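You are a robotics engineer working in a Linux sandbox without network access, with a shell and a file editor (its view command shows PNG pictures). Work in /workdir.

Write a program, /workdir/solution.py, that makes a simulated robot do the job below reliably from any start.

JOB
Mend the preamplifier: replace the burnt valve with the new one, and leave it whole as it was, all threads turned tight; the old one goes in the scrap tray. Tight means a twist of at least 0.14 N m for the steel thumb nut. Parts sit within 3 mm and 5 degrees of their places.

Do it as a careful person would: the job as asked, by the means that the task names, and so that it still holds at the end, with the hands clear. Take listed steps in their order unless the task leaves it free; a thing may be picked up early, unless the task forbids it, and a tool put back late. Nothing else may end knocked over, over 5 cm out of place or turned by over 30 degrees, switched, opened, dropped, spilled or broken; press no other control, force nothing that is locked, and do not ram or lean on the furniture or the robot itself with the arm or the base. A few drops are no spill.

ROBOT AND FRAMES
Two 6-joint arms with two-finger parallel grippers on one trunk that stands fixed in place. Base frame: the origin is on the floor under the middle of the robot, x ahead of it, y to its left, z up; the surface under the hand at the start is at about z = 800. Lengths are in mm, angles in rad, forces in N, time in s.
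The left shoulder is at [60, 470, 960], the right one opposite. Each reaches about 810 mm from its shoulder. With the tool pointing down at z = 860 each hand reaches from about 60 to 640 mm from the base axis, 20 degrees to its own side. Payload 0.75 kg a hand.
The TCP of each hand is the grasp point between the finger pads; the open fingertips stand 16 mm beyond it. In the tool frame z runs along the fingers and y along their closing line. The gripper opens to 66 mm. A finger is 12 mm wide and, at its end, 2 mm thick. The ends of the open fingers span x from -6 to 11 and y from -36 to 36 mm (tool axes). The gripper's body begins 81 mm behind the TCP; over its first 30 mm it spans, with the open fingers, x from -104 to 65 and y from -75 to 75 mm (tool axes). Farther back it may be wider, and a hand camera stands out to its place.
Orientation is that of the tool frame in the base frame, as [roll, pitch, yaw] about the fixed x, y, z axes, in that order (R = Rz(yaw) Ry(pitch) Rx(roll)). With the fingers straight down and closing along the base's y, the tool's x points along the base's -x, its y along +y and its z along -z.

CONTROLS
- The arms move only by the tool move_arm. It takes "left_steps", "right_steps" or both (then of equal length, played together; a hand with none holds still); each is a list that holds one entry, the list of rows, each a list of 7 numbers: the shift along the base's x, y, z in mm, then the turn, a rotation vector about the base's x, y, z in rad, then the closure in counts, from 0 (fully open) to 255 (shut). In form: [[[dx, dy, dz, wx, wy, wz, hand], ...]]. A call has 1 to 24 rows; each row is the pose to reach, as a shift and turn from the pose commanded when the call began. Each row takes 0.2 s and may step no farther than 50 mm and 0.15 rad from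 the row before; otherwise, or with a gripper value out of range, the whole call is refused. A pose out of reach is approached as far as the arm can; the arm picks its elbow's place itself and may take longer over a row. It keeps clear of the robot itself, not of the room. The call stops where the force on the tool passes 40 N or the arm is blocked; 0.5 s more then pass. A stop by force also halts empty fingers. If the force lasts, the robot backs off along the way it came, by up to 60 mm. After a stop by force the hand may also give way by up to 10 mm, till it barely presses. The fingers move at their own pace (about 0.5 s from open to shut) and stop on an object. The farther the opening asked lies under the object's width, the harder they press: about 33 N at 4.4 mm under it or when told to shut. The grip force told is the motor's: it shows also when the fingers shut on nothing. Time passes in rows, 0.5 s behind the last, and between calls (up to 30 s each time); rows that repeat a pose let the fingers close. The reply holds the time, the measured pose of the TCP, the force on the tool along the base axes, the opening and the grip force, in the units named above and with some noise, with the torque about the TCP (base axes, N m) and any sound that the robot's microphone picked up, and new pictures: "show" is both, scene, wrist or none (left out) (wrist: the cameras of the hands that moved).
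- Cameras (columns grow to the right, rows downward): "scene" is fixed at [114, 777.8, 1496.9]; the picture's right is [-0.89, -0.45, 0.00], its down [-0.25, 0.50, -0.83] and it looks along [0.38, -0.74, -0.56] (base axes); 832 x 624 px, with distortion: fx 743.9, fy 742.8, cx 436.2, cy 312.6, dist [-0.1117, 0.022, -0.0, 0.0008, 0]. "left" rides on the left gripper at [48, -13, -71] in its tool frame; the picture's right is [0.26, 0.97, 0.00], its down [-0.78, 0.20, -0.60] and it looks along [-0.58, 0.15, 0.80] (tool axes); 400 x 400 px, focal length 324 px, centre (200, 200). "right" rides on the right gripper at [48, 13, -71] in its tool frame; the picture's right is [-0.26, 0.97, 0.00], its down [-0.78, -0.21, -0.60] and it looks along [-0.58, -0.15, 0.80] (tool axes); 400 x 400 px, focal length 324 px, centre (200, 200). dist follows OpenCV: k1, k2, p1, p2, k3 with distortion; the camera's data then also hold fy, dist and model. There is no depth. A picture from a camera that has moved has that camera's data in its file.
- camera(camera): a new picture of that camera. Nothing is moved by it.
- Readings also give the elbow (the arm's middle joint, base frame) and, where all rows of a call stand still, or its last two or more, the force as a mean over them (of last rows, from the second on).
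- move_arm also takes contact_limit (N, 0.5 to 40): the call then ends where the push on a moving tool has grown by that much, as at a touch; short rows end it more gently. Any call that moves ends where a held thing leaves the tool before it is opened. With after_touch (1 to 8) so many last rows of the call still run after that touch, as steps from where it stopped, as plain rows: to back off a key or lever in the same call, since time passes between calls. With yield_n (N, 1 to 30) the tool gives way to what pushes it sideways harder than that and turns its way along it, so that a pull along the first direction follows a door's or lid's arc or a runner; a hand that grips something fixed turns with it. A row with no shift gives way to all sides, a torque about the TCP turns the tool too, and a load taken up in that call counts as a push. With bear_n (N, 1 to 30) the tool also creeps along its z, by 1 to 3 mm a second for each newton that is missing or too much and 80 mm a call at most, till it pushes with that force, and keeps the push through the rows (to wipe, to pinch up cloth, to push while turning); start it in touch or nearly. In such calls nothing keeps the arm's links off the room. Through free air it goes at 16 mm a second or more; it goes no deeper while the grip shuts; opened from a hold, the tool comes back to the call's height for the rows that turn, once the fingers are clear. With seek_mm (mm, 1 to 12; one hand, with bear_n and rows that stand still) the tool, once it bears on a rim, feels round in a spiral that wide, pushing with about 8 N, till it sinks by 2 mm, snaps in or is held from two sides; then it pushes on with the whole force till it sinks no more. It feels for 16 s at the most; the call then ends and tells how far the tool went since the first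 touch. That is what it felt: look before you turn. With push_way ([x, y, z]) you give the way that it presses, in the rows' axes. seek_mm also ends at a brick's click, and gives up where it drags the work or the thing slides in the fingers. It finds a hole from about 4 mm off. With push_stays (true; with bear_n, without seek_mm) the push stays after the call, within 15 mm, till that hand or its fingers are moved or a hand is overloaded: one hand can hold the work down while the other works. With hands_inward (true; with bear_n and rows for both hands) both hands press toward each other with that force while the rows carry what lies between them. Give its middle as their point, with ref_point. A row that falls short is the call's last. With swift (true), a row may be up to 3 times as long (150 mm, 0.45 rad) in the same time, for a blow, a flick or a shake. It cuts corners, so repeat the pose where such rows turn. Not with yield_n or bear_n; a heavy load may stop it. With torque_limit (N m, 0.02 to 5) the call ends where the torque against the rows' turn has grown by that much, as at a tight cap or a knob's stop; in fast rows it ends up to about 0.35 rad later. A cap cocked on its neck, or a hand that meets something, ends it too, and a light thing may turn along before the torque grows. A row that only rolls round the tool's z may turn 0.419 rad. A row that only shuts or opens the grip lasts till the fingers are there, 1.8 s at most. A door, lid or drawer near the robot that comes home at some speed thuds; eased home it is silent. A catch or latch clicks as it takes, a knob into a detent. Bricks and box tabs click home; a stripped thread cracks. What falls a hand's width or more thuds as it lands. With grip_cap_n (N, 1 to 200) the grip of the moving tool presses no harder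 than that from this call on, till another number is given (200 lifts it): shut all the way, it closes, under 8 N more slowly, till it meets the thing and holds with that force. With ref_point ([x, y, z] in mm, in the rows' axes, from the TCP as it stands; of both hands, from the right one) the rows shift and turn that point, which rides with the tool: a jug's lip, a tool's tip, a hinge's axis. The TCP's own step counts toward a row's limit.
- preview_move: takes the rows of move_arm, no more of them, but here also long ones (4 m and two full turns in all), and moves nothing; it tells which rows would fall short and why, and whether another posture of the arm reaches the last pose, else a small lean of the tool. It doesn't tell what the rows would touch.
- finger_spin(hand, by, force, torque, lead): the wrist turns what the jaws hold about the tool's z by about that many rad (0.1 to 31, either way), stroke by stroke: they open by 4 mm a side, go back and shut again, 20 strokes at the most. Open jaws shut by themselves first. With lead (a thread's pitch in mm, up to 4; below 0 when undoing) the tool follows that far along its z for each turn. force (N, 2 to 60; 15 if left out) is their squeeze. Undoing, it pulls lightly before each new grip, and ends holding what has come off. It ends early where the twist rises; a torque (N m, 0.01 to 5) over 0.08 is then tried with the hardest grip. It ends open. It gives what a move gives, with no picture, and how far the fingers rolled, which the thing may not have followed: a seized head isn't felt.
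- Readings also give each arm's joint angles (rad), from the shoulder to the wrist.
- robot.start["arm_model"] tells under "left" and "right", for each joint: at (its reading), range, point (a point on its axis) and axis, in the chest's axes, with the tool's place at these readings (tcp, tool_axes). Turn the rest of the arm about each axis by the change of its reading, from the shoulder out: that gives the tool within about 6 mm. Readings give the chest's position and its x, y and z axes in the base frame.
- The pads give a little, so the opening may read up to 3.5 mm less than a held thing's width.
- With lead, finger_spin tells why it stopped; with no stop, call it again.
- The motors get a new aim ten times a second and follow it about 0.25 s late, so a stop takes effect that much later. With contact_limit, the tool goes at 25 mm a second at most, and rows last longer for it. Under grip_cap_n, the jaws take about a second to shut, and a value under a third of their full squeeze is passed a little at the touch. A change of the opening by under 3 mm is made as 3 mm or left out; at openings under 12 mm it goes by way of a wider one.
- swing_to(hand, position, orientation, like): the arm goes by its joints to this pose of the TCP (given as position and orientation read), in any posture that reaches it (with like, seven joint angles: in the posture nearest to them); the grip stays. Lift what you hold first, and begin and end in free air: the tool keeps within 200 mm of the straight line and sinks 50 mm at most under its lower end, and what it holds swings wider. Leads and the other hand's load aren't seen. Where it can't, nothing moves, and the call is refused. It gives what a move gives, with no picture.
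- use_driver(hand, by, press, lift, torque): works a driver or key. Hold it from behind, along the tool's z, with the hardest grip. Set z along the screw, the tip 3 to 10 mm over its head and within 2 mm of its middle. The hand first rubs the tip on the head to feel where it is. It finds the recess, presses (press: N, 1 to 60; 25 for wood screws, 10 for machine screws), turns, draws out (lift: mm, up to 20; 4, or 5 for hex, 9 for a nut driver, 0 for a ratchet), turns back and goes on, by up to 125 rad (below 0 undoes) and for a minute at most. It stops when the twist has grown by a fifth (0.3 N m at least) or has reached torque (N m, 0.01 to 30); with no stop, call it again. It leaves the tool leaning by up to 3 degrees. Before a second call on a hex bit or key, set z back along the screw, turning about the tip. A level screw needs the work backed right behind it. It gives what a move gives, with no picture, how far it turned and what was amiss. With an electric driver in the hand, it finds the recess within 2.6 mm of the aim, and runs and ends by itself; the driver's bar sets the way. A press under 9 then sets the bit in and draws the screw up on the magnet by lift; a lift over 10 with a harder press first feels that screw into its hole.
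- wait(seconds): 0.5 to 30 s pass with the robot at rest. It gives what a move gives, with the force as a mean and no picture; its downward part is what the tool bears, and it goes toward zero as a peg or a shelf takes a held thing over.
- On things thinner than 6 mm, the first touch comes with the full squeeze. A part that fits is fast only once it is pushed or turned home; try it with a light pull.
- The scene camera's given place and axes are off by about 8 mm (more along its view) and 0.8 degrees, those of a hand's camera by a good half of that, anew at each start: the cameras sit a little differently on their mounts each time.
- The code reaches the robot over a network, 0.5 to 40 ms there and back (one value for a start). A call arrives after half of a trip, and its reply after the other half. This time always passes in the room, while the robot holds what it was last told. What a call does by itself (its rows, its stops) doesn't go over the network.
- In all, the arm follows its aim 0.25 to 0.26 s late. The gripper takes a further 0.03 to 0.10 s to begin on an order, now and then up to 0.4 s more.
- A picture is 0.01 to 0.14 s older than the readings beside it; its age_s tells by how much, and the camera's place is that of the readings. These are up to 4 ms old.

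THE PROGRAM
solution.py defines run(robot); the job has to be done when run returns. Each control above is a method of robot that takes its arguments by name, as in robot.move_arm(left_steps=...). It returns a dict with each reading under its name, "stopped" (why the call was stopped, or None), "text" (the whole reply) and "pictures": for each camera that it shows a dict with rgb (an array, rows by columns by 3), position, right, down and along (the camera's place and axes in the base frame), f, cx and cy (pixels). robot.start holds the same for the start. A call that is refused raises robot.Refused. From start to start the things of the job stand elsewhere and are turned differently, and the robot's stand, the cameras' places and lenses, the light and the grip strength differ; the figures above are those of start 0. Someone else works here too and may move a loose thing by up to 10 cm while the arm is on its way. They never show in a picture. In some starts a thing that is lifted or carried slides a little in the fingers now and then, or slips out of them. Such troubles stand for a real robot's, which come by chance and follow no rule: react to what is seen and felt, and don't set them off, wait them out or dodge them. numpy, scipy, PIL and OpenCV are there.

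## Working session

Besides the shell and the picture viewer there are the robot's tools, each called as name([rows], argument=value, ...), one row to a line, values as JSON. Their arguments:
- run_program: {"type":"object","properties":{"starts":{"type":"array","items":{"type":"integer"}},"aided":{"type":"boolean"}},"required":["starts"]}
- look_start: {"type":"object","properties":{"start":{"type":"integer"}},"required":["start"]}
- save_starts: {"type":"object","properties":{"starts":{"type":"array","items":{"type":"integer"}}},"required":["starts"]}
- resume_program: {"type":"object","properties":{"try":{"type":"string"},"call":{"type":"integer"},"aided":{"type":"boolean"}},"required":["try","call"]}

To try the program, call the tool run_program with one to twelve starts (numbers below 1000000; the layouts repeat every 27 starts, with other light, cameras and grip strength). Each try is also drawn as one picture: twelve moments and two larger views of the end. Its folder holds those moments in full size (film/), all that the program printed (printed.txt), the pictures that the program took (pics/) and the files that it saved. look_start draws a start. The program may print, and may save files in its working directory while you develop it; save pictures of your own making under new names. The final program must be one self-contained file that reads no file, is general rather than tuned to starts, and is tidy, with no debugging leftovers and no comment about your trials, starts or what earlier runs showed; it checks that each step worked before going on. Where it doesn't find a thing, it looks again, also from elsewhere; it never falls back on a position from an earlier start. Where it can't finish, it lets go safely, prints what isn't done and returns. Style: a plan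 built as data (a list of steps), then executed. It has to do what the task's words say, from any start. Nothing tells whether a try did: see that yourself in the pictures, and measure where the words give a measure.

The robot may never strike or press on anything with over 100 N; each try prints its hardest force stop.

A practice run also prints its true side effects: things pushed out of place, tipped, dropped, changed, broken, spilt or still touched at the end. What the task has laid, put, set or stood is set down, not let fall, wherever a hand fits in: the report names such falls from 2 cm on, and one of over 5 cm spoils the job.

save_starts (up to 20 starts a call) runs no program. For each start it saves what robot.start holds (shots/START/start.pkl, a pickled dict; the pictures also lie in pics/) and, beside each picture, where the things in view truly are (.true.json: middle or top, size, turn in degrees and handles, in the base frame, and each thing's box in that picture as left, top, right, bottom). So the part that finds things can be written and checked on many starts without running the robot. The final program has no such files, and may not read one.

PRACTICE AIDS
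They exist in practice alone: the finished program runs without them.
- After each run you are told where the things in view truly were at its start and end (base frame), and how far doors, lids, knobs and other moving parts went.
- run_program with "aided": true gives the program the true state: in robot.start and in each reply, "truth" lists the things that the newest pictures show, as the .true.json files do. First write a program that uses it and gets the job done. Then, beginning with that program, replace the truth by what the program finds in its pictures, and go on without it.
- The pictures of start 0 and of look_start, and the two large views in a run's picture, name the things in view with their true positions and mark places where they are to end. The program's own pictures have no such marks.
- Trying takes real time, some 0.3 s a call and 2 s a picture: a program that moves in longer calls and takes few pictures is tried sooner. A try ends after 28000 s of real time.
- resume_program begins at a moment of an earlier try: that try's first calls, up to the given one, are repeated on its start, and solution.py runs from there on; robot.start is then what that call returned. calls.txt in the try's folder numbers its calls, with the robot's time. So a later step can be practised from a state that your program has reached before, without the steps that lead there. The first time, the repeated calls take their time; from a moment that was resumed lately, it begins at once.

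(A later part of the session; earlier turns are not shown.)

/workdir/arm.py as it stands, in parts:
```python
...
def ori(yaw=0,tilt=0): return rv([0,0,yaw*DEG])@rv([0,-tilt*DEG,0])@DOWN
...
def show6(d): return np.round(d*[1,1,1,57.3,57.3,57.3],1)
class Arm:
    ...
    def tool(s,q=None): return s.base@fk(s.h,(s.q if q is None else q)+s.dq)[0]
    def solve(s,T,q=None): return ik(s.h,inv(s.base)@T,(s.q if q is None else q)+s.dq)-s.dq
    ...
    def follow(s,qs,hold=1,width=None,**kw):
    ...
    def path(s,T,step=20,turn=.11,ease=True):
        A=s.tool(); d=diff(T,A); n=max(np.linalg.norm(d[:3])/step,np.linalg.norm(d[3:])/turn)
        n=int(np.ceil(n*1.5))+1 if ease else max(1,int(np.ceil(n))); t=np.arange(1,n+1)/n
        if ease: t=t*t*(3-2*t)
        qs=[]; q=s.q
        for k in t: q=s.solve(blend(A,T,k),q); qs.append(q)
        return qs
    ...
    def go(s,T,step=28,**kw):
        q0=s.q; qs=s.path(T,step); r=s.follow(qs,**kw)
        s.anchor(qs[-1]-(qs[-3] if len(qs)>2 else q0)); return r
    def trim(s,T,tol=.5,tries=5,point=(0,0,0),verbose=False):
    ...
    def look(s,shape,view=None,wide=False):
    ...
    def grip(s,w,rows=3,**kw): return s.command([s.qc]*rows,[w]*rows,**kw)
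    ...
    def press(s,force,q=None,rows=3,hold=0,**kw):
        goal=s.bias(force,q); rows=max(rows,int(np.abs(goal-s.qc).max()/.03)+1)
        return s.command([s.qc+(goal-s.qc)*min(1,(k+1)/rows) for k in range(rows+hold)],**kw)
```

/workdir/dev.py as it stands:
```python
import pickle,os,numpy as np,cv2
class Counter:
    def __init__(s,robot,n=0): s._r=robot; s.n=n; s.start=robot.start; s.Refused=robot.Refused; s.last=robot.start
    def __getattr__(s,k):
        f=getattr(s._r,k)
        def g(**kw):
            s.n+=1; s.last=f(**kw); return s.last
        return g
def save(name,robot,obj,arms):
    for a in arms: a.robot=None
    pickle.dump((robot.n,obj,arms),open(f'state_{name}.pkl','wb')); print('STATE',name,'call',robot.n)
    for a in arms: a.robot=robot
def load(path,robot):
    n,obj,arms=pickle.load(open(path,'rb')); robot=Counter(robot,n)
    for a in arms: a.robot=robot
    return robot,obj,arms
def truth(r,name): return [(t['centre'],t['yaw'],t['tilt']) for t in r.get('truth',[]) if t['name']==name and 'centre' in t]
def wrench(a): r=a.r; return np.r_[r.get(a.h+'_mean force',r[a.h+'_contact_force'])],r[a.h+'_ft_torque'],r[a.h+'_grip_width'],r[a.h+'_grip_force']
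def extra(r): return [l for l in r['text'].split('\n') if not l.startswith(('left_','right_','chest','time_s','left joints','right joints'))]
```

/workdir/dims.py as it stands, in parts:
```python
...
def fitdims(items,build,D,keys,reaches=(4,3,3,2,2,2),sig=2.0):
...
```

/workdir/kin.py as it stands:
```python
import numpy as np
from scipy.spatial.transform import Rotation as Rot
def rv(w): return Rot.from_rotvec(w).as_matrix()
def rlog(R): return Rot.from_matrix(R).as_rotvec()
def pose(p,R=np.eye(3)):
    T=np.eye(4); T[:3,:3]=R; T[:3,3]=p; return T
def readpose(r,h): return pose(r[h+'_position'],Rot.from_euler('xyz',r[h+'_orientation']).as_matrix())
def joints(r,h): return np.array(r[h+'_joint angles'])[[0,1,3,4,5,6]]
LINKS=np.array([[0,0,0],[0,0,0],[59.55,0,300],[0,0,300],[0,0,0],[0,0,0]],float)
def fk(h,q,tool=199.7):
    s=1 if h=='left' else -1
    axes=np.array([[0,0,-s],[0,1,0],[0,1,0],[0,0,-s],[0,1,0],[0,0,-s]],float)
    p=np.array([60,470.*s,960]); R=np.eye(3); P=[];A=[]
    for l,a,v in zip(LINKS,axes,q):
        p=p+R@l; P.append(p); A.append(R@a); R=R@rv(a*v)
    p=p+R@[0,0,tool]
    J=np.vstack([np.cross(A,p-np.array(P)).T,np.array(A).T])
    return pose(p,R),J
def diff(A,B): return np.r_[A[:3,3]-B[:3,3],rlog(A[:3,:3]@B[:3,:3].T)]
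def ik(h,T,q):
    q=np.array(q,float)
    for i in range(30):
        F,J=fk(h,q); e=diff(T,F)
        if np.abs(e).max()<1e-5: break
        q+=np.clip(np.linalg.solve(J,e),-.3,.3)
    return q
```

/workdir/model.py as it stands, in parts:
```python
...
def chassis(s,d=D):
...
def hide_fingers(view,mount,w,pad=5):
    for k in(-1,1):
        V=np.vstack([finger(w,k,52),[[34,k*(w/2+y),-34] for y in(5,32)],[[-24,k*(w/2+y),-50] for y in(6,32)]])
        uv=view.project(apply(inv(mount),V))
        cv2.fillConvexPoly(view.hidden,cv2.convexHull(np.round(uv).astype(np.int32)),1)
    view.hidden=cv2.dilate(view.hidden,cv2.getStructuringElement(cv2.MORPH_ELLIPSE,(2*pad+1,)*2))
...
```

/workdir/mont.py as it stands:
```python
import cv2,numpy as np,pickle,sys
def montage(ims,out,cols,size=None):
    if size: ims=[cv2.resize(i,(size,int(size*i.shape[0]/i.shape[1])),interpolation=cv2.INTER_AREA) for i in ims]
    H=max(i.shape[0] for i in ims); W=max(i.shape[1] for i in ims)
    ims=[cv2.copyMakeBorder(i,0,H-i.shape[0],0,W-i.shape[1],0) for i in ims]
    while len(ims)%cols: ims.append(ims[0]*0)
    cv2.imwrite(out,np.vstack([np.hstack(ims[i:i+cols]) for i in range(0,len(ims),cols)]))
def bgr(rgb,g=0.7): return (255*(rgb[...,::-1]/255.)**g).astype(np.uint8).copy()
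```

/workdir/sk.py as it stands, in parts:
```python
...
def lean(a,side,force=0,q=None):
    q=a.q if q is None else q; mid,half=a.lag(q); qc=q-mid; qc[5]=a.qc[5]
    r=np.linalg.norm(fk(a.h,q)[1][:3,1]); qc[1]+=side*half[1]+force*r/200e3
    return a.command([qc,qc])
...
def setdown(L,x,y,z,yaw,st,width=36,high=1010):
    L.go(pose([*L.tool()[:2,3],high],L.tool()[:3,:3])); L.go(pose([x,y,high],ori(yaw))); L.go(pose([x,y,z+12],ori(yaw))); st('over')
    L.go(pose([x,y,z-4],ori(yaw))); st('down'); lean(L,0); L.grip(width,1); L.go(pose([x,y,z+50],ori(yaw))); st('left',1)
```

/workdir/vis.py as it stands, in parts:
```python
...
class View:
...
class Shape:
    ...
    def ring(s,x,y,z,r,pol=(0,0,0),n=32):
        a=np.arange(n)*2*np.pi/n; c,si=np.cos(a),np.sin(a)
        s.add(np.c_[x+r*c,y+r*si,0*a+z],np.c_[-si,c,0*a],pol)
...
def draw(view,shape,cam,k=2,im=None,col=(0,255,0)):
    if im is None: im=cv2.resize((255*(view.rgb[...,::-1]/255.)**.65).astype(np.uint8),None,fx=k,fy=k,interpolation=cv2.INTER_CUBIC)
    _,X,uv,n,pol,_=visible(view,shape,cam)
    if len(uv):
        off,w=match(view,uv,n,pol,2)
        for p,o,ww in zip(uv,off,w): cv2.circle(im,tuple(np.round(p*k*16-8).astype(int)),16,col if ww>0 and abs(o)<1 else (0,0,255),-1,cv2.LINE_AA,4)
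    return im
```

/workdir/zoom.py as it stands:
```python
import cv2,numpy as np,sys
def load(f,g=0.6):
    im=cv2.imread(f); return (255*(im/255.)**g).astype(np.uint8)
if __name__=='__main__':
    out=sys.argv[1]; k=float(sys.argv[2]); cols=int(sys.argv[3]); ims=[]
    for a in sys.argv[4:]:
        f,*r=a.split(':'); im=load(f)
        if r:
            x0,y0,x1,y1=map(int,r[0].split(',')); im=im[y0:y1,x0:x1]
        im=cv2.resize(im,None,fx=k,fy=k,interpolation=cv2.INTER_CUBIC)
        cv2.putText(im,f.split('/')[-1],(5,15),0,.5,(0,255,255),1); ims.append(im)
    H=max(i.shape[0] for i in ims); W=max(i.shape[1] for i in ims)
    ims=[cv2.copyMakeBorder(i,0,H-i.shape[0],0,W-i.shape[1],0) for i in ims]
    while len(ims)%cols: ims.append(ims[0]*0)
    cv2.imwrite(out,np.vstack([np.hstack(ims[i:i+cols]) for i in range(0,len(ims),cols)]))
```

resume_program(try="runs/016_start19", call=266, aided=true)

```text
start 19: the program crashed; ended at 426 s after 46 calls; force stops 0; side effects: none; picture: runs/017_start19/film.png
truly, at the start (base frame, mm): valve guard middle [390.0, 165.0, 933.0], turned -90.0 degrees; tall valve middle [390.0, 215.0, 898.0], turned -90.0 degrees; tall valve middle [390.0, 115.0, 898.0], turned -90.0 degrees; new valve middle [310.0, -45.0, 846.0], turned 90.0 degrees; screening can middle [390.0, 165.0, 891.0], turned -90.0 degrees; steel thumb nut middle [390.0, 255.0, 949.0], turned -90.0 degrees; steel thumb nut middle [390.0, 75.0, 949.0], turned -90.0 degrees; burnt valve middle [390.0, 165.0, 889.0], turned -90.0 degrees; scrap tray top [440.0, -55.0, 819.0], turned 90.0 degrees; preamplifier chassis middle [414.0, 165.0, 884.0], turned -90.0 degrees; repair board middle [380.0, 195.0, 813.0], turned -90.0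 degrees; scrap tray middle [440.0, -55.0, 828.0], turned 90.0 degrees; preamplifier leaflet middle [630.0, 330.0, 933.0], turned -90.0 degrees
truly, at the end (base frame, mm): valve guard middle [412.0, 407.0, 823.0], turned -91.0 degrees; tall valve middle [390.0, 215.0, 898.0], turned -90.0 degrees; tall valve middle [390.0, 115.0, 898.0], turned -90.0 degrees; new valve middle [310.0, -45.0, 846.0], turned 90.0 degrees; screening can middle [289.0, 480.0, 845.0], turned 180.0 degrees; steel thumb nut middle [293.0, 354.0, 822.0], turned -162.0 degrees; steel thumb nut middle [289.0, 415.0, 822.0], turned -6.0 degrees; burnt valve middle [289.0, 54.0, 841.0], turned 168.0 degrees; scrap tray top [440.0, -55.0, 819.0], turned 90.0 degrees; preamplifier chassis middle [415.0, 165.0, 884.0], turned -90.0 degrees; repair board middle [380.0, 195.0, 813.0], turned -90.0 degrees; scrap tray middle [440.0, -55.0, 828.0], turned 90.0 degrees; preamplifier leaflet middle [630.0, 330.0, 933.0], turned -90.0 degrees; map sheet middle [350.0, -530.0, 800.0], its own corners [[455.0, -381.0, 800.0], [245.0, -381.0, 800.0], [245.0, -678.0, 800.0], [455.0, -678.0, 800.0]], 100% lying open; booklet middle [600.0, -260.0, 803.0], turned -97.0 degrees; booklet middle [600.0, -260.0, 801.0], turned -86.0 degrees
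], -90.0, 0)]
pull 10 384 [ -1.3   2.4 906.2] [ -4.1   1.3 -14.2] 19.1 [] [([389.0, 165.0, 890.0], -90.0, 3), ([415.0, 165.0, 884.0], -90.0, 0)]
pull 13 384 [ -1.3   2.3 906.5] [ -0.9   0.8 -15.2] 19.1 [] [([389.0, 165.0, 890.0], -90.0, 2), ([415.0, 165.0, 884.0], -90.0, 0)]
pull 16 385 [ -1.1   2.3 907.5] [ -1.8   0.1 -16.5] 19.1 [] [([389.0, 165.0, 891.0], -90.0, 2), ([415.0, 165.0, 884.0], -90.0, 0)]
pull 19 386 [  2.7  -1.2 923.8] [ 1.2 -0.9 -5.1] 18.8 ['heard: pop'] [([393.0, 161.0, 907.0], -90.0, 2), ([415.0, 165.0, 884.0], -90.0, 0)]
up 388 [ -0.5   4.1 934.1] [ 0.5 -0.7 -7.4] 18.8 [] [([389.0, 167.0, 917.0], -91.0, 1), ([415.0, 165.0, 884.0], -90.0, 0)]
up 390 [   0.1    3.3 1009.4] [ 1.5 -1.8 -5.5] 18.8 [] [([390.0, 166.0, 993.0], -90.0, 1), ([415.0, 165.0, 884.0], -90.0, 0)]
over 398 [-100.  -110.1  870.9] [ 1.4 -1.1  4.2] 19.1 [] 
down 400 [-100.  -109.8  858.3] [ 0.   0.3 14.2] 19.1 [] 
left 403 [-100.1 -109.8  902.7] [-0.4 -1.  -6.9] 39.9 [] [([289.0, 54.0, 841.0], 168.0, 0), ([415.0, 165.0, 884.0], -90.0, 0)]
 look left 0.74 40 [-0.1 -0.1 -0.2  0.   0.  -0. ] at [ -0.4   0.7 936.2]
 look left 0.71 95 [ 0.1  0.2 -0.3  0.   0.1  0.1] at [  0.1   2.  910.2]
 look left 0.65 85 [ 0.1  0.1 -0.1  0.   0.   0.1] at [  6.2   7.5 987.6]
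Traceback (most recent call last):
  File "solution.py", line 21, in run
    L.go(pose([0,0,990],ori(yaw)));L.go(pose([0,0,z],ori(yaw))); L.look(S); L.go(pose([0,0,990],ori(yaw)))
                                                                            ~~~~^^^^^^^^^^^^^^^^^^^^^^^^^^
  File "/workdir/arm.py", line 47, in go
    q0=s.q; qs=s.path(T,step); r=s.follow(qs,**kw)
                                 ~~~~~~~~^^^^^^^^^
  File "/workdir/arm.py", line 34, in follow
    r=s.command(qcs[k:k+24],**kw)
  File "/workdir/arm.py", line 25, in command
    r=s.robot.move_arm(**{s.h+'_steps':[rows]},**kw); s.want=widths[-1]; s.qc=qcs[-1]; s.read(r); return r
  File "/workdir/dev.py", line 7, in g
    s.n+=1; s.last=f(**kw); return s.last
                   ~^^^^^^
Refused: row 1 steps farther than a row can; nothing moved
```

```bash
cd /workdir/runs/017_start19/pics; python3 /workdir/zoom.py /workdir/v/a.png 1.6 4 $(ls *left.png | tail -8 | sed 's/$/:90,0,300,230/')
```

```text
(no output)
```

View /workdir/v/a.png

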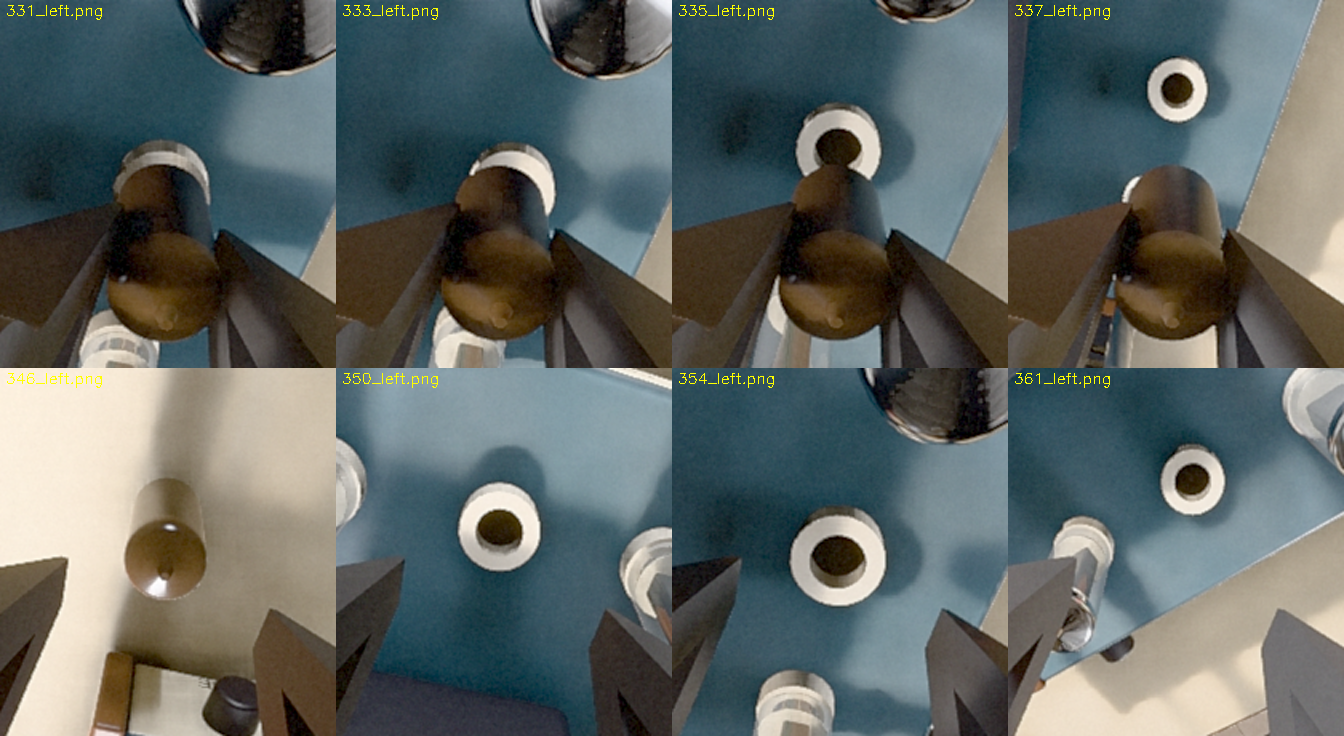

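```bash
cd /workdir; cat > solution.py <<'EOF'
import sys; sys.path.insert(0,'/workdir')
from sk import *
def run(robot):
    robot,G,(L,R)=dev.load('/workdir/runs/016_start19/state_valve.pkl',robot)
    name='burnt valve'
    def st(tag,pic=False):
        tr=''
        if pic: r=robot.camera(camera='left'); tr=dev.truth(r,name)+dev.truth(r,'preamplifier chassis')
        print(tag,round(L.r['time_s']),L.tool()[:3,3],dev.wrench(L)[0],L.width,dev.extra(L.r),tr)
    P=inv(pose([3.4,0,0])); L.want=36; S=chassis(Shape())
    T=pose([0,0,905],ori(90))@P; L.go(T); L.trim(T); lean(L,0); L.grip(0,1); q=L.q; z=L.tool()[2,3]
    for F in range(7,40,3):
        L.press([0,0,F],q,rows=2)
        if L.tool()[2,3]>z+6 or L.r['stopped']: break
    p=L.tool()[2,3]
    L.go(pose([0,0,max(p+5,935)],ori(90))@P)
    L.go(pose([0,0,1010],ori(90))@P)
    setdown(L,-100,-110,815+43,0,st,40,high=1010)
    L.go(pose([-100,-110,990],ori(0)))
    name='new valve'
    for yaw,z in ((-60,930),(0,905),(60,930),(0,885)):
        L.go(pose([-80,-210,z],ori(yaw))); st('new',1)
    dev.save('new',robot,G,[L,R])
    T=pose([-80,-210,863],ori(0))@P; L.go(T); L.trim(T); lean(L,0); L.grip(0,1); st('grip',1)
    L.go(pose([0,0,8])@T); st('lift',1); L.go(pose([0,0,60])@T); st('lift',1)
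    L.go(pose([-80,-210,1020],ori(0))); L.go(pose([0,0,1020],ori(90))@P); L.look(S)
    T=pose([0,0,925],ori(90))@P; L.go(T); L.look(S); L.trim(T); st('over',1)
    dev.save('over',robot,G,[L,R])
    for z in (920,916,912,908,904): L.follow([L.solve(pose([0,0,z],ori(90))@P)]); st('down',1)
    q=L.q
    for F in range(9,30,3):
        L.press([0,0,-F],q,rows=2); st(f'push {F}',1)
        if 'click' in L.r['text']: break
    L.press([0,0,0]); st('relax',1); L.press([0,0,7]); st('tug',1); L.press([0,0,0]); L.grip(36,1); L.go(pose([0,0,960],ori(90))); st('end',1)
    dev.save('plugged',robot,G,[L,R])
EOF
```

```text
(no output)
```

resume_program(try="runs/016_start19", call=266, aided=true)

```text
start 19: the program ran to its end; ended at 460 s after 85 calls; force stops 0; side effects: none; picture: runs/018_start19/film.png
truly, at the start (base frame, mm): valve guard middle [390.0, 165.0, 933.0], turned -90.0 degrees; tall valve middle [390.0, 215.0, 898.0], turned -90.0 degrees; tall valve middle [390.0, 115.0, 898.0], turned -90.0 degrees; new valve middle [310.0, -45.0, 846.0], turned 90.0 degrees; screening can middle [390.0, 165.0, 891.0], turned -90.0 degrees; steel thumb nut middle [390.0, 255.0, 949.0], turned -90.0 degrees; steel thumb nut middle [390.0, 75.0, 949.0], turned -90.0 degrees; burnt valve middle [390.0, 165.0, 889.0], turned -90.0 degrees; scrap tray top [440.0, -55.0, 819.0], turned 90.0 degrees; preamplifier chassis middle [414.0, 165.0, 884.0], turned -90.0 degrees; repair board middle [380.0, 195.0, 813.0], turned -90.0 degrees; scrap tray middle [440.0, -55.0, 828.0], turned 90.0 degrees; preamplifier leaflet middle [630.0, 330.0, 933.0], turned -90.0 degrees
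truly, at the end (base frame, mm): valve guard middle [412.0, 407.0, 823.0], turned -91.0 degrees; tall valve middle [390.0, 215.0, 898.0], turned -90.0 degrees; tall valve middle [390.0, 115.0, 898.0], turned -90.0 degrees; new valve middle [390.0, 165.0, 889.0], turned 169.0 degrees; screening can middle [289.0, 480.0, 845.0], turned 180.0 degrees; steel thumb nut middle [293.0, 354.0, 822.0], turned -162.0 degrees; steel thumb nut middle [289.0, 415.0, 822.0], turned -6.0 degrees; burnt valve middle [286.0, 53.0, 841.0], turned 179.0 degrees; scrap tray top [440.0, -55.0, 819.0], turned 90.0 degrees; preamplifier chassis middle [415.0, 165.0, 884.0], turned -90.0 degrees; repair board middle [380.0, 195.0, 813.0], turned -90.0 degrees; scrap tray middle [440.0, -55.0, 828.0], turned 90.0 degrees; preamplifier leaflet middle [630.0, 330.0, 933.0], turned -90.0 degrees; map sheet middle [350.0, -530.0, 800.0], its own corners [[455.0, -381.0, 800.0], [245.0, -381.0, 800.0], [245.0, -678.0, 800.0], [455.0, -678.0, 800.0]], 100% lying open; booklet middle [600.0, -260.0, 803.0], turned -97.0 degrees; booklet middle [600.0, -260.0, 801.0], turned -86.0 degrees
65.0, 884.0], -90.0, 0)]
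lift 427 [ -75.5 -210.   870.8] [ 6.1 -9.2 -5.2] 19.1 [] [([311.0, -45.0, 854.0], 90.0, 2), ([415.0, 165.0, 884.0], -90.0, 0)]
lift 428 [ -76.5 -209.9  924.9] [-11.2  21.6  -3.7] 19.1 [] [([310.0, -45.0, 908.0], 90.0, 3), ([415.0, 165.0, 884.0], -90.0, 0)]
 look left 0.43 102 [0. 0. 0. 0. 0. 0.] at [   2.2    3.3 1020.6]
 look left 0.77 57 [ 0.   0.2 -0.4  0.   0.   0. ] at [ -0.1   4.  925.3]
over 444 [ -0.7   4.4 924.7] [ 6.1 -5.3 -0.6] 19.1 [] [([389.0, 165.0, 907.0], 169.0, 1), ([415.0, 165.0, 884.0], -90.0, 0)]
STATE over call 319
down 444 [  0.1   3.6 918.9] [ 1.5 -1.4  3.7] 19.1 [] [([390.0, 164.0, 902.0], 169.0, 1), ([415.0, 165.0, 884.0], -90.0, 0)]
down 446 [ -0.2   3.6 915.9] [ 0.5 -1.7  4.4] 19.1 [] [([390.0, 164.0, 899.0], 169.0, 1), ([415.0, 165.0, 884.0], -90.0, 0)]
down 446 [  0.4   3.2 913. ] [ 1.3 -2.   5.1] 19.1 [] [([390.0, 164.0, 896.0], 169.0, 1), ([415.0, 165.0, 884.0], -90.0, 0)]
down 447 [  0.3   3.3 911.4] [-0.5  0.5 10. ] 19.1 [] [([390.0, 164.0, 894.0], 169.0, 1), ([415.0, 165.0, 884.0], -90.0, 0)]
down 448 [  0.4   3.5 909.4] [-5.2  4.1 11.4] 19.1 [] [([390.0, 164.0, 893.0], 169.0, 1), ([415.0, 165.0, 884.0], -90.0, 0)]
push 9 449 [  0.4   3.5 909.3] [ 0.5 -0.6 11.5] 19.1 [] [([390.0, 164.0, 893.0], 169.0, 1), ([415.0, 165.0, 884.0], -90.0, 0)]
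push 12 450 [  0.3   3.5 909.1] [-0.7  0.8 14. ] 19.1 [] [([390.0, 164.0, 892.0], 169.0, 1), ([415.0, 165.0, 884.0], -90.0, 0)]
push 15 451 [  0.2   3.8 909.2] [ 5.4 -4.7 17.4] 19.1 [] [([390.0, 164.0, 892.0], 169.0, 1), ([415.0, 165.0, 884.0], -90.0, 0)]
push 18 452 [  0.3   3.6 905.5] [ 7.1 -6.8 18.6] 19.1 ['heard: snap'] [([390.0, 165.0, 889.0], 169.0, 1), ([415.0, 165.0, 884.0], -90.0, 0)]
push 21 453 [  0.2   3.9 905.3] [ 5.7 -6.3 22. ] 19.1 [] [([390.0, 165.0, 889.0], 169.0, 0), ([415.0, 165.0, 884.0], -90.0, 0)]
push 24 454 [  0.4   4.  905.2] [ 7.1 -5.4 27.3] 19.1 [] [([390.0, 165.0, 888.0], 169.0, 0), ([415.0, 165.0, 884.0], -90.0, 0)]
push 27 455 [  0.3   4.  905.1] [ 6.4 -5.5 30.9] 19.1 [] [([390.0, 165.0, 888.0], 169.0, 0), ([415.0, 165.0, 884.0], -90.0, 0)]
relax 456 [  0.1   4.  905.5] [-0.9 -1.3 -1.2] 19.1 [] [([390.0, 165.0, 888.0], 169.0, 0), ([415.0, 165.0, 884.0], -90.0, 0)]
tug 457 [ -0.    3.9 905.7] [ -3.6   3.2 -12. ] 19.1 [] [([390.0, 165.0, 889.0], 169.0, 0), ([415.0, 165.0, 884.0], -90.0, 0)]
end 460 [ -0.5  -0.4 959.6] [ 2.  -1.5 -6.5] 36.0 [] [([390.0, 165.0, 889.0], 169.0, 0), ([415.0, 165.0, 884.0], -90.0, 0)]
STATE plugged call 351
```

```bash
cd /workdir/runs/018_start19/pics; head -n 14 ../printed.txt; python3 /workdir/zoom.py /workdir/v/a.png 1.6 4 $(ls *left.png | sed -n '2,8p;11p' | sed 's/$/:90,0,300,230/')
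```

```text
over 395 [-101.5 -110.1  869.6] [-0.3 -0.2  3.9] 18.8 [] 
down 396 [-100.9 -110.8  857.3] [ 0.7 -1.6 10.5] 18.8 [] 
left 399 [-100.2 -110.5  904.4] [ 1.  -1.2 -7.1] 39.9 [] [([286.0, 53.0, 841.0], 179.0, 0), ([415.0, 165.0, 884.0], -90.0, 0)]
new 405 [ -80.8 -209.   929.3] [-10.5  21.6  -4.4] 39.9 [] [([310.0, -45.0, 846.0], 90.0, 0), ([415.0, 165.0, 884.0], -90.0, 0)]
new 409 [ -80.9 -210.4  900.1] [-2.7  4.9  0.2] 39.9 [] [([310.0, -45.0, 846.0], 90.0, 0), ([415.0, 165.0, 884.0], -90.0, 0)]
new 413 [ -80.8 -211.1  931.6] [-3.3  5.1  0. ] 39.9 [] [([310.0, -45.0, 846.0], 90.0, 0), ([415.0, 165.0, 884.0], -90.0, 0)]
new 417 [ -80.1 -208.5  874. ] [ 3.7 -8.2  3.2] 39.9 [] [([310.0, -45.0, 846.0], 90.0, 0), ([415.0, 165.0, 884.0], -90.0, 0)]
STATE new call 295
grip 426 [ -75.2 -211.2  864.1] [  8.8 -16.6   1.1] 19.1 [] [([311.0, -46.0, 847.0], 90.0, 3), ([415.0, 165.0, 884.0], -90.0, 0)]
lift 427 [ -75.5 -210.   870.8] [ 6.1 -9.2 -5.2] 19.1 [] [([311.0, -45.0, 854.0], 90.0, 2), ([415.0, 165.0, 884.0], -90.0, 0)]
lift 428 [ -76.5 -209.9  924.9] [-11.2  21.6  -3.7] 19.1 [] [([310.0, -45.0, 908.0], 90.0, 3), ([415.0, 165.0, 884.0], -90.0, 0)]
 look left 0.43 102 [0. 0. 0. 0. 0. 0.] at [   2.2    3.3 1020.6]
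 look left 0.77 57 [ 0.   0.2 -0.4  0.   0.   0. ] at [ -0.1   4.  925.3]
over 444 [ -0.7   4.4 924.7] [ 6.1 -5.3 -0.6] 19.1 [] [([389.0, 165.0, 907.0], 169.0, 1), ([415.0, 165.0, 884.0], -90.0, 0)]
```

View /workdir/v/a.png

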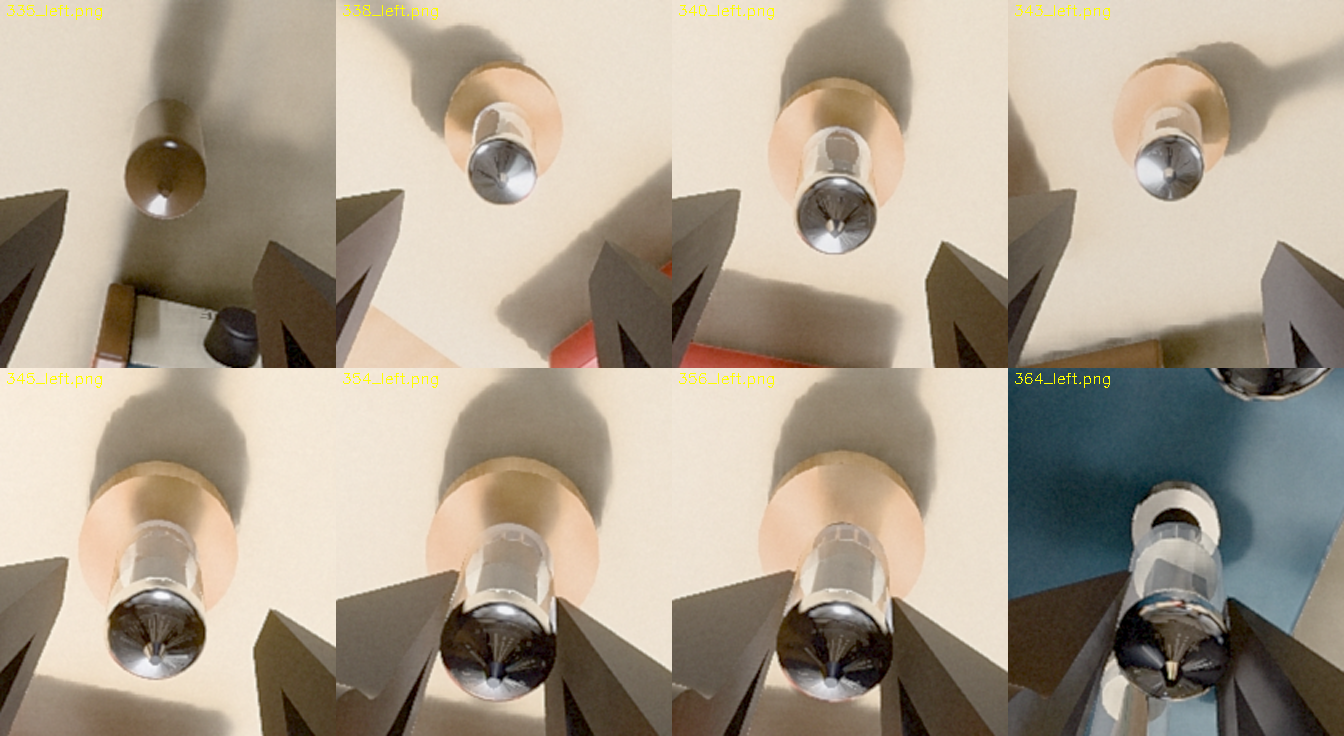

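```bash
cd /workdir; cat > solution.py <<'EOF'
import sys; sys.path.insert(0,'/workdir')
from sk import *
def run(robot):
    robot,G,(L,R)=dev.load('/workdir/runs/018_start19/state_plugged.pkl',robot)
    name='screening can'
    def st(tag,pic=False):
        tr=''
        if pic: r=robot.camera(camera='left'); tr=dev.truth(r,name)
        print(tag,round(L.r['time_s']),L.tool()[:3,3],dev.wrench(L)[0],L.width,dev.extra(L.r),tr)
    P=inv(pose([3.4,0,0])); L.want=50; S=chassis(Shape())
    L.go(pose([0,0,1010],ori(90))); L.go(pose([-100,315,1010],ori(0))); L.go(pose([-100,315,900],ori(0))); st('see',1)
    T=pose([-100,315,870],ori(0))@P; L.go(T); L.trim(T); lean(L,0); L.grip(0,1); st('grip',1)
    L.go(pose([0,0,160])@T); st('lift',1); L.go(pose([0,0,1030],ori(90))@P); L.look(S)
    T=pose([0,0,976],ori(90))@P; L.go(T); L.look(S); L.trim(T); st('over',1)
    for z in (968,960,945,930,922,916): L.go(pose([0,0,z],ori(90))@P); st('down',1)
    q=L.q
    for F in range(9,30,3):
        L.press([0,0,-F],q,rows=2); st(f'push {F}',1)
        if 'heard' in L.r['text']: break
    L.press([0,0,0]); L.grip(44,1); L.go(pose([0,0,1010],ori(90))); st('end',1)
    name='valve guard'; L.want=66
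    L.go(pose([21,242,1010],ori(90))); L.go(pose([21,242,900],ori(90)));st('see',1); L.go(pose([21,242,860],ori(90))); st('see',1)
    T=pose([21,242,836],ori(90))@P; L.go(T); L.trim(T); lean(L,0); L.grip(0,1); st('grip',1)
    L.go(pose([0,0,170])@T); st('lift',1); S=can(chassis(Shape())); L.go(pose([0,0,1000],ori(90))@P); 
    T=pose([0,0,964],ori(90))@P; L.go(T); L.trim(T); st('over',1)
    dev.save('guardover',robot,G,[L,R])
    for z in (959,955,950,945): L.follow([L.solve(pose([0,0,z],ori(90))@P)]); st('down',1)
    lean(L,0); L.grip(66,1); L.go(pose([0,0,1000],ori(90))); st('end',1)
    dev.save('guardon',robot,G,[L,R])
EOF
```

```text
(no output)
```

resume_program(try="runs/018_start19", call=351, aided=true)

```text
start 19: the program ran to its end; ended at 538 s after 79 calls; force stops 0; side effects: none; picture: runs/019_start19/film.png
truly, at the start (base frame, mm): valve guard middle [390.0, 165.0, 933.0], turned -90.0 degrees; tall valve middle [390.0, 215.0, 898.0], turned -90.0 degrees; tall valve middle [390.0, 115.0, 898.0], turned -90.0 degrees; new valve middle [310.0, -45.0, 846.0], turned 90.0 degrees; screening can middle [390.0, 165.0, 891.0], turned -90.0 degrees; steel thumb nut middle [390.0, 255.0, 949.0], turned -90.0 degrees; steel thumb nut middle [390.0, 75.0, 949.0], turned -90.0 degrees; burnt valve middle [390.0, 165.0, 889.0], turned -90.0 degrees; scrap tray top [440.0, -55.0, 819.0], turned 90.0 degrees; preamplifier chassis middle [414.0, 165.0, 884.0], turned -90.0 degrees; repair board middle [380.0, 195.0, 813.0], turned -90.0 degrees; scrap tray middle [440.0, -55.0, 828.0], turned 90.0 degrees; preamplifier leaflet middle [630.0, 330.0, 933.0], turned -90.0 degrees
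truly, at the end (base frame, mm): valve guard middle [390.0, 166.0, 933.0], turned -91.0 degrees; tall valve middle [390.0, 215.0, 898.0], turned -90.0 degrees; tall valve middle [390.0, 115.0, 898.0], turned -90.0 degrees; new valve middle [390.0, 164.0, 890.0], turned 180.0 degrees; screening can middle [390.0, 165.0, 891.0], turned -100.0 degrees; steel thumb nut middle [293.0, 354.0, 822.0], turned -162.0 degrees; steel thumb nut middle [289.0, 415.0, 822.0], turned -6.0 degrees; burnt valve middle [286.0, 53.0, 841.0], turned 179.0 degrees; scrap tray top [440.0, -55.0, 819.0], turned 90.0 degrees; preamplifier chassis middle [415.0, 165.0, 884.0], turned -90.0 degrees; repair board middle [380.0, 195.0, 813.0], turned -90.0 degrees; scrap tray middle [440.0, -55.0, 828.0], turned 90.0 degrees; preamplifier leaflet middle [630.0, 330.0, 933.0], turned -90.0 degrees; map sheet middle [350.0, -530.0, 800.0], its own corners [[455.0, -381.0, 800.0], [245.0, -381.0, 800.0], [245.0, -678.0, 800.0], [455.0, -678.0, 800.0]], 100% lying open; booklet middle [600.0, -260.0, 803.0], turned -97.0 degrees; booklet middle [600.0, -260.0, 801.0], turned -86.0 degrees
see 470 [-99.7 316.3 901.3] [0.4 0.5 5.9] 49.8 [] [([289.0, 480.0, 845.0], 180.0, 0)]
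grip 475 [-96.9 316.9 870.1] [ 1.1  0.3 -0.6] 27.4 [] [([288.0, 482.0, 845.0], 180.0, 1)]
lift 478 [ -98.4  315.3 1028.2] [ 1.9  0.6 -7.4] 27.4 [] [([286.0, 479.0, 1003.0], 179.0, 1)]
 look left 0.22 135 [0. 0. 0. 0. 0. 0.] at [  -0.1    4.3 1030.1]
 look left 0.61 105 [ 0.   0.1  0.   0.  -0.   0. ] at [  0.7   3.1 976.3]
over 487 [ -0.2   3.3 976.1] [ 0.5  0.8 -5. ] 27.1 [] [([390.0, 162.0, 951.0], -97.0, 0)]
down 488 [  0.9   3.  967.5] [ 1.1 -1.1  4.7] 27.1 [] [([391.0, 162.0, 942.0], -97.0, 0)]
down 489 [ -0.4   4.2 958.7] [ 1.9 -0.7  4.3] 27.1 [] [([389.0, 163.0, 933.0], -97.0, 0)]
down 490 [ -0.1   4.2 943.9] [ 2.3 -1.3  3.8] 27.1 [] [([390.0, 163.0, 918.0], -97.0, 0)]
down 491 [  0.1   3.7 931.5] [ 0.5 -0.1  4. ] 27.1 [] [([390.0, 163.0, 906.0], -97.0, 0)]
down 492 [  0.2   3.4 924.2] [ 1.3 -2.1  9.5] 27.1 [] [([390.0, 162.0, 899.0], -97.0, 1)]
down 494 [  0.5  -0.7 922.4] [ 1.5 -2.9 15.9] 27.1 [] [([390.0, 159.0, 898.0], -98.0, 6)]
push 9 494 [ -0.3  -2.1 920.4] [ 4.1 -4.5 17. ] 27.1 [] [([390.0, 159.0, 897.0], -98.0, 10)]
push 12 495 [  0.3   2.9 914.4] [-3.5  2.5 14.1] 27.1 [] [([390.0, 163.0, 892.0], -100.0, 5)]
push 15 496 [  0.3   3.  914.1] [-2.4  1.9 19.2] 27.1 [] [([390.0, 163.0, 892.0], -100.0, 4)]
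push 18 497 [  0.4   4.9 912. ] [-2.9  2.9 21.4] 27.1 ['heard: snap'] [([390.0, 165.0, 891.0], -100.0, 0)]
end 501 [  -0.9    3.2 1000.5] [ 1.8 -1.7 -6.1] 43.9 [] [([390.0, 165.0, 891.0], -100.0, 0)]
see 507 [ 19.4 243.7 899.1] [ 1.8 -0.9  4.3] 66.0 [] [([412.0, 407.0, 823.0], -91.0, 0)]
see 509 [ 22.  243.6 860.1] [ 1.5 -0.6  4.9] 66.0 [] [([412.0, 407.0, 823.0], -91.0, 0)]
grip 518 [ 21.4 246.6 835.5] [ 0.4 -0.2 -0.2] 51.2 [] [([412.0, 407.0, 824.0], -91.0, 0)]
lift 521 [  21.1  246.6 1003.4] [ 2.   0.5 -6.7] 51.2 [] [([411.0, 407.0, 992.0], -91.0, 0)]
over 531 [  1.1   4.3 963.9] [ 0.3 -1.3  2.3] 51.2 [] [([391.0, 165.0, 952.0], -91.0, 1)]
STATE guardover call 418
down 532 [  0.5   5.2 958.3] [ 2.8 -1.7  3.2] 51.2 [] [([390.0, 165.0, 946.0], -91.0, 1)]
down 533 [  0.6   5.1 955.4] [ 1.3 -0.4  3.7] 51.2 [] [([390.0, 165.0, 943.0], -91.0, 0)]
down 534 [  0.4   5.  950.9] [ 1.7 -1.5  3.7] 51.2 [] [([390.0, 165.0, 939.0], -91.0, 1)]
down 535 [  0.5   4.6 945.9] [ 1.4 -1.   6.3] 51.2 [] [([390.0, 165.0, 934.0], -91.0, 0)]
end 538 [   0.8    2.  1000.4] [ 1.  -1.  -7.2] 66.0 [] [([390.0, 166.0, 933.0], -91.0, 0)]
STATE guardon call 430
```

```bash
cd /workdir/runs/019_start19/pics; head -n 8 ../printed.txt; ls *left.png | wc -l; python3 /workdir/zoom.py /workdir/v/a.png .85 4 $(ls *left.png | tail -10 | sed -n '1,7p;10p')
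```

```text
see 470 [-99.7 316.3 901.3] [0.4 0.5 5.9] 49.8 [] [([289.0, 480.0, 845.0], 180.0, 0)]
grip 475 [-96.9 316.9 870.1] [ 1.1  0.3 -0.6] 27.4 [] [([288.0, 482.0, 845.0], 180.0, 1)]
lift 478 [ -98.4  315.3 1028.2] [ 1.9  0.6 -7.4] 27.4 [] [([286.0, 479.0, 1003.0], 179.0, 1)]
 look left 0.22 135 [0. 0. 0. 0. 0. 0.] at [  -0.1    4.3 1030.1]
 look left 0.61 105 [ 0.   0.1  0.   0.  -0.   0. ] at [  0.7   3.1 976.3]
over 487 [ -0.2   3.3 976.1] [ 0.5  0.8 -5. ] 27.1 [] [([390.0, 162.0, 951.0], -97.0, 0)]
down 488 [  0.9   3.  967.5] [ 1.1 -1.1  4.7] 27.1 [] [([391.0, 162.0, 942.0], -97.0, 0)]
down 489 [ -0.4   4.2 958.7] [ 1.9 -0.7  4.3] 27.1 [] [([389.0, 163.0, 933.0], -97.0, 0)]
28
```

View /workdir/v/a.png

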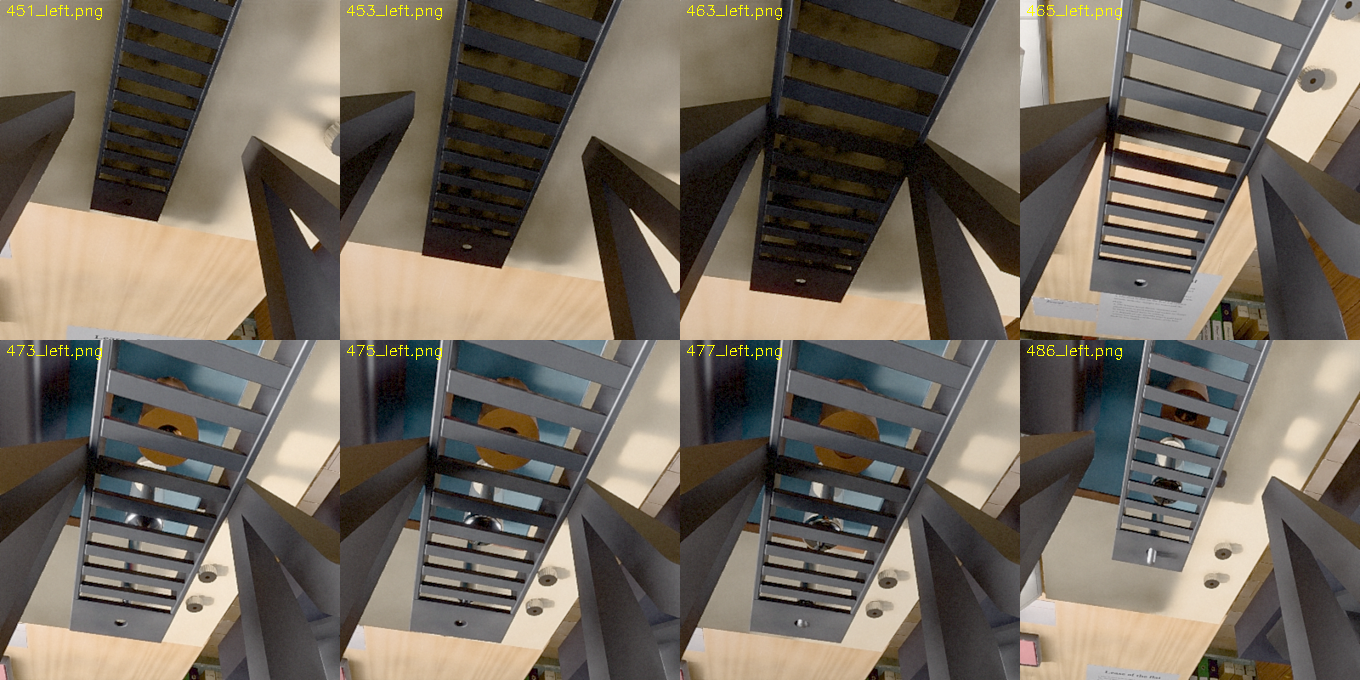

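```bash
cd /workdir
cat dims.py; cat runs/018_start19/pics/340_left.json | head -c 700; echo; ls runs/018_start19/pics | head -8; python3 - <<'EOF'
import pickle,numpy as np
from kin import *
for s in (0,5,8,13,18,24):
    st=pickle.load(open(f'shots/{s}/start.pkl','rb'))
    print(s,[np.round(diff(readpose(st,h),fk(h,joints(st,h))[0])[:3],1) for h in('left','right')],st['chest position'])
print(st['arm_model']['left']); print(st.keys())
EOF
```

```text
from model import *
import model, pickle, sys
np.set_printoptions(precision=2,suppress=True,linewidth=200)
def fitdims(items,build,D,keys,reaches=(4,3,3,2,2,2),sig=2.0):
    D0=dict(D); prior=np.diag(1/np.array([8,8,8,.06,.06,.06])**2)
    for reach in reaches:
        S=build(D); Ss=[build({**D,k:D[k]+.01}) for k in keys]; A=np.eye(len(keys))/sig**2; b=np.array([(D0[k]-D[k])/sig**2 for k in keys]); st={}
        for it in items:
            v=it['v']; cam=it['cam']=align(v,S,it['cam'],prior,(reach,))[0]
            i,X,uv,n,pol,tag=visible(v,S,cam); off,w=match(v,uv,n,pol,reach); J=jac(v,cam,X,n)
            K=np.stack([((v.project(apply(inv(cam),s.edges(cam[:3,3])[0][i]))-uv)*n).sum(1)/.01 for s in Ss],1)
            W=.25*w/(1+(off/(.3*reach))**2)**2; Hc=J.T@(W[:,None]*J)+prior; B=J.T@(W[:,None]*K)
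            A+=K.T@(W[:,None]*K)-B.T@np.linalg.solve(Hc,B); b+=K.T@(W*off)-B.T@np.linalg.solve(Hc,J.T@(W*off))
            for t,o,ww in zip(tag,off,w): st.setdefault(t,[]).append(ww*(abs(o)<.7))
        d=np.linalg.solve(A,b)
        for k,x in zip(keys,d): D[k]+=1.3*x
    print({k:round(float(D[k]),2) for k in keys}); print({str(t):(len(x),round(float(np.mean(x)),2)) for t,x in st.items()})
if __name__=='__main__':
    F=pickle.load(open('fits.pkl','rb')); items=[]
    for f in F:
        if f['sup']>.58:
            v=View(f['r']['pictures'][f['h']]); hide_fingers(v,f['mount'],66); items.append(dict(v=v,cam=f['cam']))
    fitdims(items,whole,D,[k for k in D if k not in('lipb','sockr','sockz','tx0','tx1','ty','tz','kx','ky','kz','zf','canz')],(4,4,3,3,3,2,2,2,2,2))
{"position": [264.4, -56.7, 975.3], "right": [-0.2867, 0.9578, -0.0203], "down": [0.8, 0.251, 0.545], "along": [0.5271, 0.14, -0.8382], "f": 323.5, "cx": 200.0, "cy": 200.0, "age_s": 0.098}
314_left.json
314_left.png
335_left.json
335_left.png
338_left.json
338_left.png
340_left.json
340_left.png
0 [array([0.3, 0.1, 0.3]), array([ 0.4,  0. , -0.3])] [0.1, -0.0, 959.9]
5 [array([ 0.5,  0.4, -0. ]), array([-0.4, -0.1,  0.7])] [-0.1, 0.0, 960.2]
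8 [array([-0.2,  0.3, -0.1]), array([ 0.1, -0.1,  0.2])] [-0.1, -0.1, 960.0]
13 [array([-0.1,  0.2, -0.5]), array([ 0.4, -0.4,  0.1])] [0.1, -0.2, 959.9]
18 [array([-0.5, -0.1, -0.1]), array([ 0.1,  0.5, -0.4])] [-0.1, 0.0, 960.0]
24 [array([0.1, 0.1, 0.1]), array([ 0.1,  0.1, -0.3])] [-0.1, -0.2, 959.9]
{'at': [0.86027, -0.00017, 0.00017, 1.40988, 0.00122, 1.74707, 0.85678], 'range': [[-3.05433, 3.05433], [-1.81514, 1.22173], [0.0, 0.0], [0.03491, 3.10669], [-3.05433, 3.05433], [-1.8326, 2.19911], [-3.05433, 3.05433]], 'point': [[60.0, 470.0, -48.1], [60.0, 470.0, 0.0], [60.0, 470.0, 0.0], [98.8, 424.9, 300.0], [227.6, 275.2, 332.1], [292.0, 200.4, 348.1], [290.8, 201.6, 243.4]], 'axis': [[0.0, 0.0, -1.0], [0.758, 0.6523, 0.0], [0.0, 0.0, 0.0], [0.758, 0.6523, 0.0], [-0.6438, 0.7482, -0.1603], [0.7581, 0.6521, -0.0012], [0.0109, -0.0108, 0.9999]], 'slides': [False, False, False, False, False, False, False], 'tcp': [289.9, 202.6, 148.4], 'tool_axes': [[-0.9999, 0.0028, 0.0102], [0.0029, 0.9999, 0.0108], [-0.0101, 0.0108, -0.9999]]}
dict_keys(['stopped', 'text', 'time_s', 'left_position', 'left_orientation', 'left_contact_force', 'left_ft_torque', 'left_grip_width', 'left_grip_force', 'left_joint angles', 'left_elbow', 'right_position', 'right_orientation', 'right_contact_force', 'right_ft_torque', 'right_grip_width', 'right_grip_force', 'right_joint angles', 'right_elbow', 'chest position', 'chest axes', 'pictures', 'arm_model'])
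```

```bash
cd /workdir; cat > t10.py <<'EOF'
from sk import *
import json,pickle,glob
from mont import montage
def shot(run,n,state,w=None):
    _,G,(L,R)=pickle.load(open(state,'rb')); d=json.load(open(f'runs/{run}/pics/{n:03d}_left.json')); d['rgb']=cv2.imread(f'runs/{run}/pics/{n:03d}_left.png')[...,::-1]
    v=View(d); st=pickle.load(open('shots/19/start.pkl','rb')); given=inv(readpose(st,'left'))@View(st['pictures']['left']).given
    T=v.given@inv(given); q=L.q.copy()
    best=None
    for q6 in(-2,-1,0,1,2):
        q=ik('left',T,np.r_[L.q[:5],q6]); e=np.abs(diff(fk('left',q)[0],T)).max()+abs(q[3])
        if best is None or e<best[0]: best=(e,q)
    if w: hide_fingers(v,L.mount,w)
    return v,L.tool(best[1])@L.mount,L
def valve(d,x=0,y=0,z=0):
    s=Shape(); s.name='side'; s.cyl(x,y,d['vr'],z+d['v0'],z+d['v1'],sides=14); s.name='rim'; s.ring(x,y,z+d['v1'],d['vr'],n=40); s.name='foot'; s.ring(x,y,z+d['v0'],d['vr'],n=40)
    return s
def socket(d):
    s=chassis(Shape()); s.name='sock'; s.ring(0,0,d['sz'],d['sr'],n=40); s.name='hole'; s.ring(0,0,d['sz'],d['hr'],n=30); s.cyl(0,0,d['sr'],859.4,d['sz']); s.name='sfoot'; s.ring(0,0,859.4,d['sr'],n=40)
    for k in(-1,1):
        s.name='trim'; s.ring(0,k*50,d['tz'],d['tr'],n=40); s.name='tbase'; s.ring(0,k*50,d['tbz'],d['tbr'],n=40)
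    return s
if __name__=='__main__':
    from dims import fitdims
    A='runs/018_start19/state_new.pkl'
    items=[dict(zip(('v','cam'),shot('017_start19',n,A,w))) for n,w in((337,19),(350,40),(354,40),(361,40))]+[dict(zip(('v','cam'),shot('018_start19',364,A,19)))]
    for k in(0,4): cv2.circle(items[k]['v'].hidden,(190,155),55,1,-1)
    d=dict(sz=866,sr=11.5,hr=6.5,tz=926,tr=11,tbz=866,tbr=11.5)
    import model
    old=Shape.cyl
    Shape.cyl=lambda s,x,y,r,z0,z1,sides=0: old(s,x,y,r,z0,924 if (abs(y)==50) else z1,sides)
    fitdims(items,socket,d,list(d),(6,5,4,4,3,3,2,2,2),3)
    ims=[draw(i['v'],socket(d),i['cam'],2)[:520,100:700] for i in items[1:4]]
    it=[dict(zip(('v','cam'),shot('018_start19',n,A,40))) for n in(338,340,343,345)]
    e=dict(vr=10,v0=7,v1=45)
    def nv(e):
        s=valve(e,-80,-210,820); s.name='holder'; s.ring(-80,-210,827,21,n=60); return s
    fitdims(it,nv,e,list(e),(10,8,6,5,4,3,2,2),3)
    ims+=[draw(i['v'],nv(e),i['cam'],2)[:520,100:700] for i in it[1:4]]
    print([show6(diff(i['cam'],shot('018_start19',n,A,40)[1])) for i,n in zip(it,(338,340,343,345))])
    montage(ims,'v/a.png',3,440)
EOF
python3 t10.py
```

```text
{'sz': 866.67, 'sr': 11.65, 'hr': 6.45, 'tz': 926.85, 'tr': 11.07, 'tbz': 867.15, 'tbr': 11.56}
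{'front': (215, 0.72), 'outer': (27, 0.96), 'sock': (182, 0.91), 'hole': (134, 0.78), 'sfoot': (100, 0.69), 'post': (58, 0.47), 'back': (3, 0.59), 'inner': (29, 0.48), 'tbase': (100, 0.75), 'cheekend': (1, 0.0), 'trim': (168, 0.19)}
{'vr': 9.83, 'v0': 5.81, 'v1': 46.43}
{'rim': (160, 0.74), 'foot': (81, 0.44), 'holder': (193, 0.72), 'side': (112, 0.42)}
[array([-1.5,  1. ,  9.6, -0. ,  0.2, -0.1]), array([-4.6, -2.1,  7.5,  0.5, -0.6, -0.2]), array([-0.6, -3.4,  9.5,  0.4,  0.5, -0.1]), array([-3.4, -1.3,  6.5,  0.2, -0.2, -0.1])]
```

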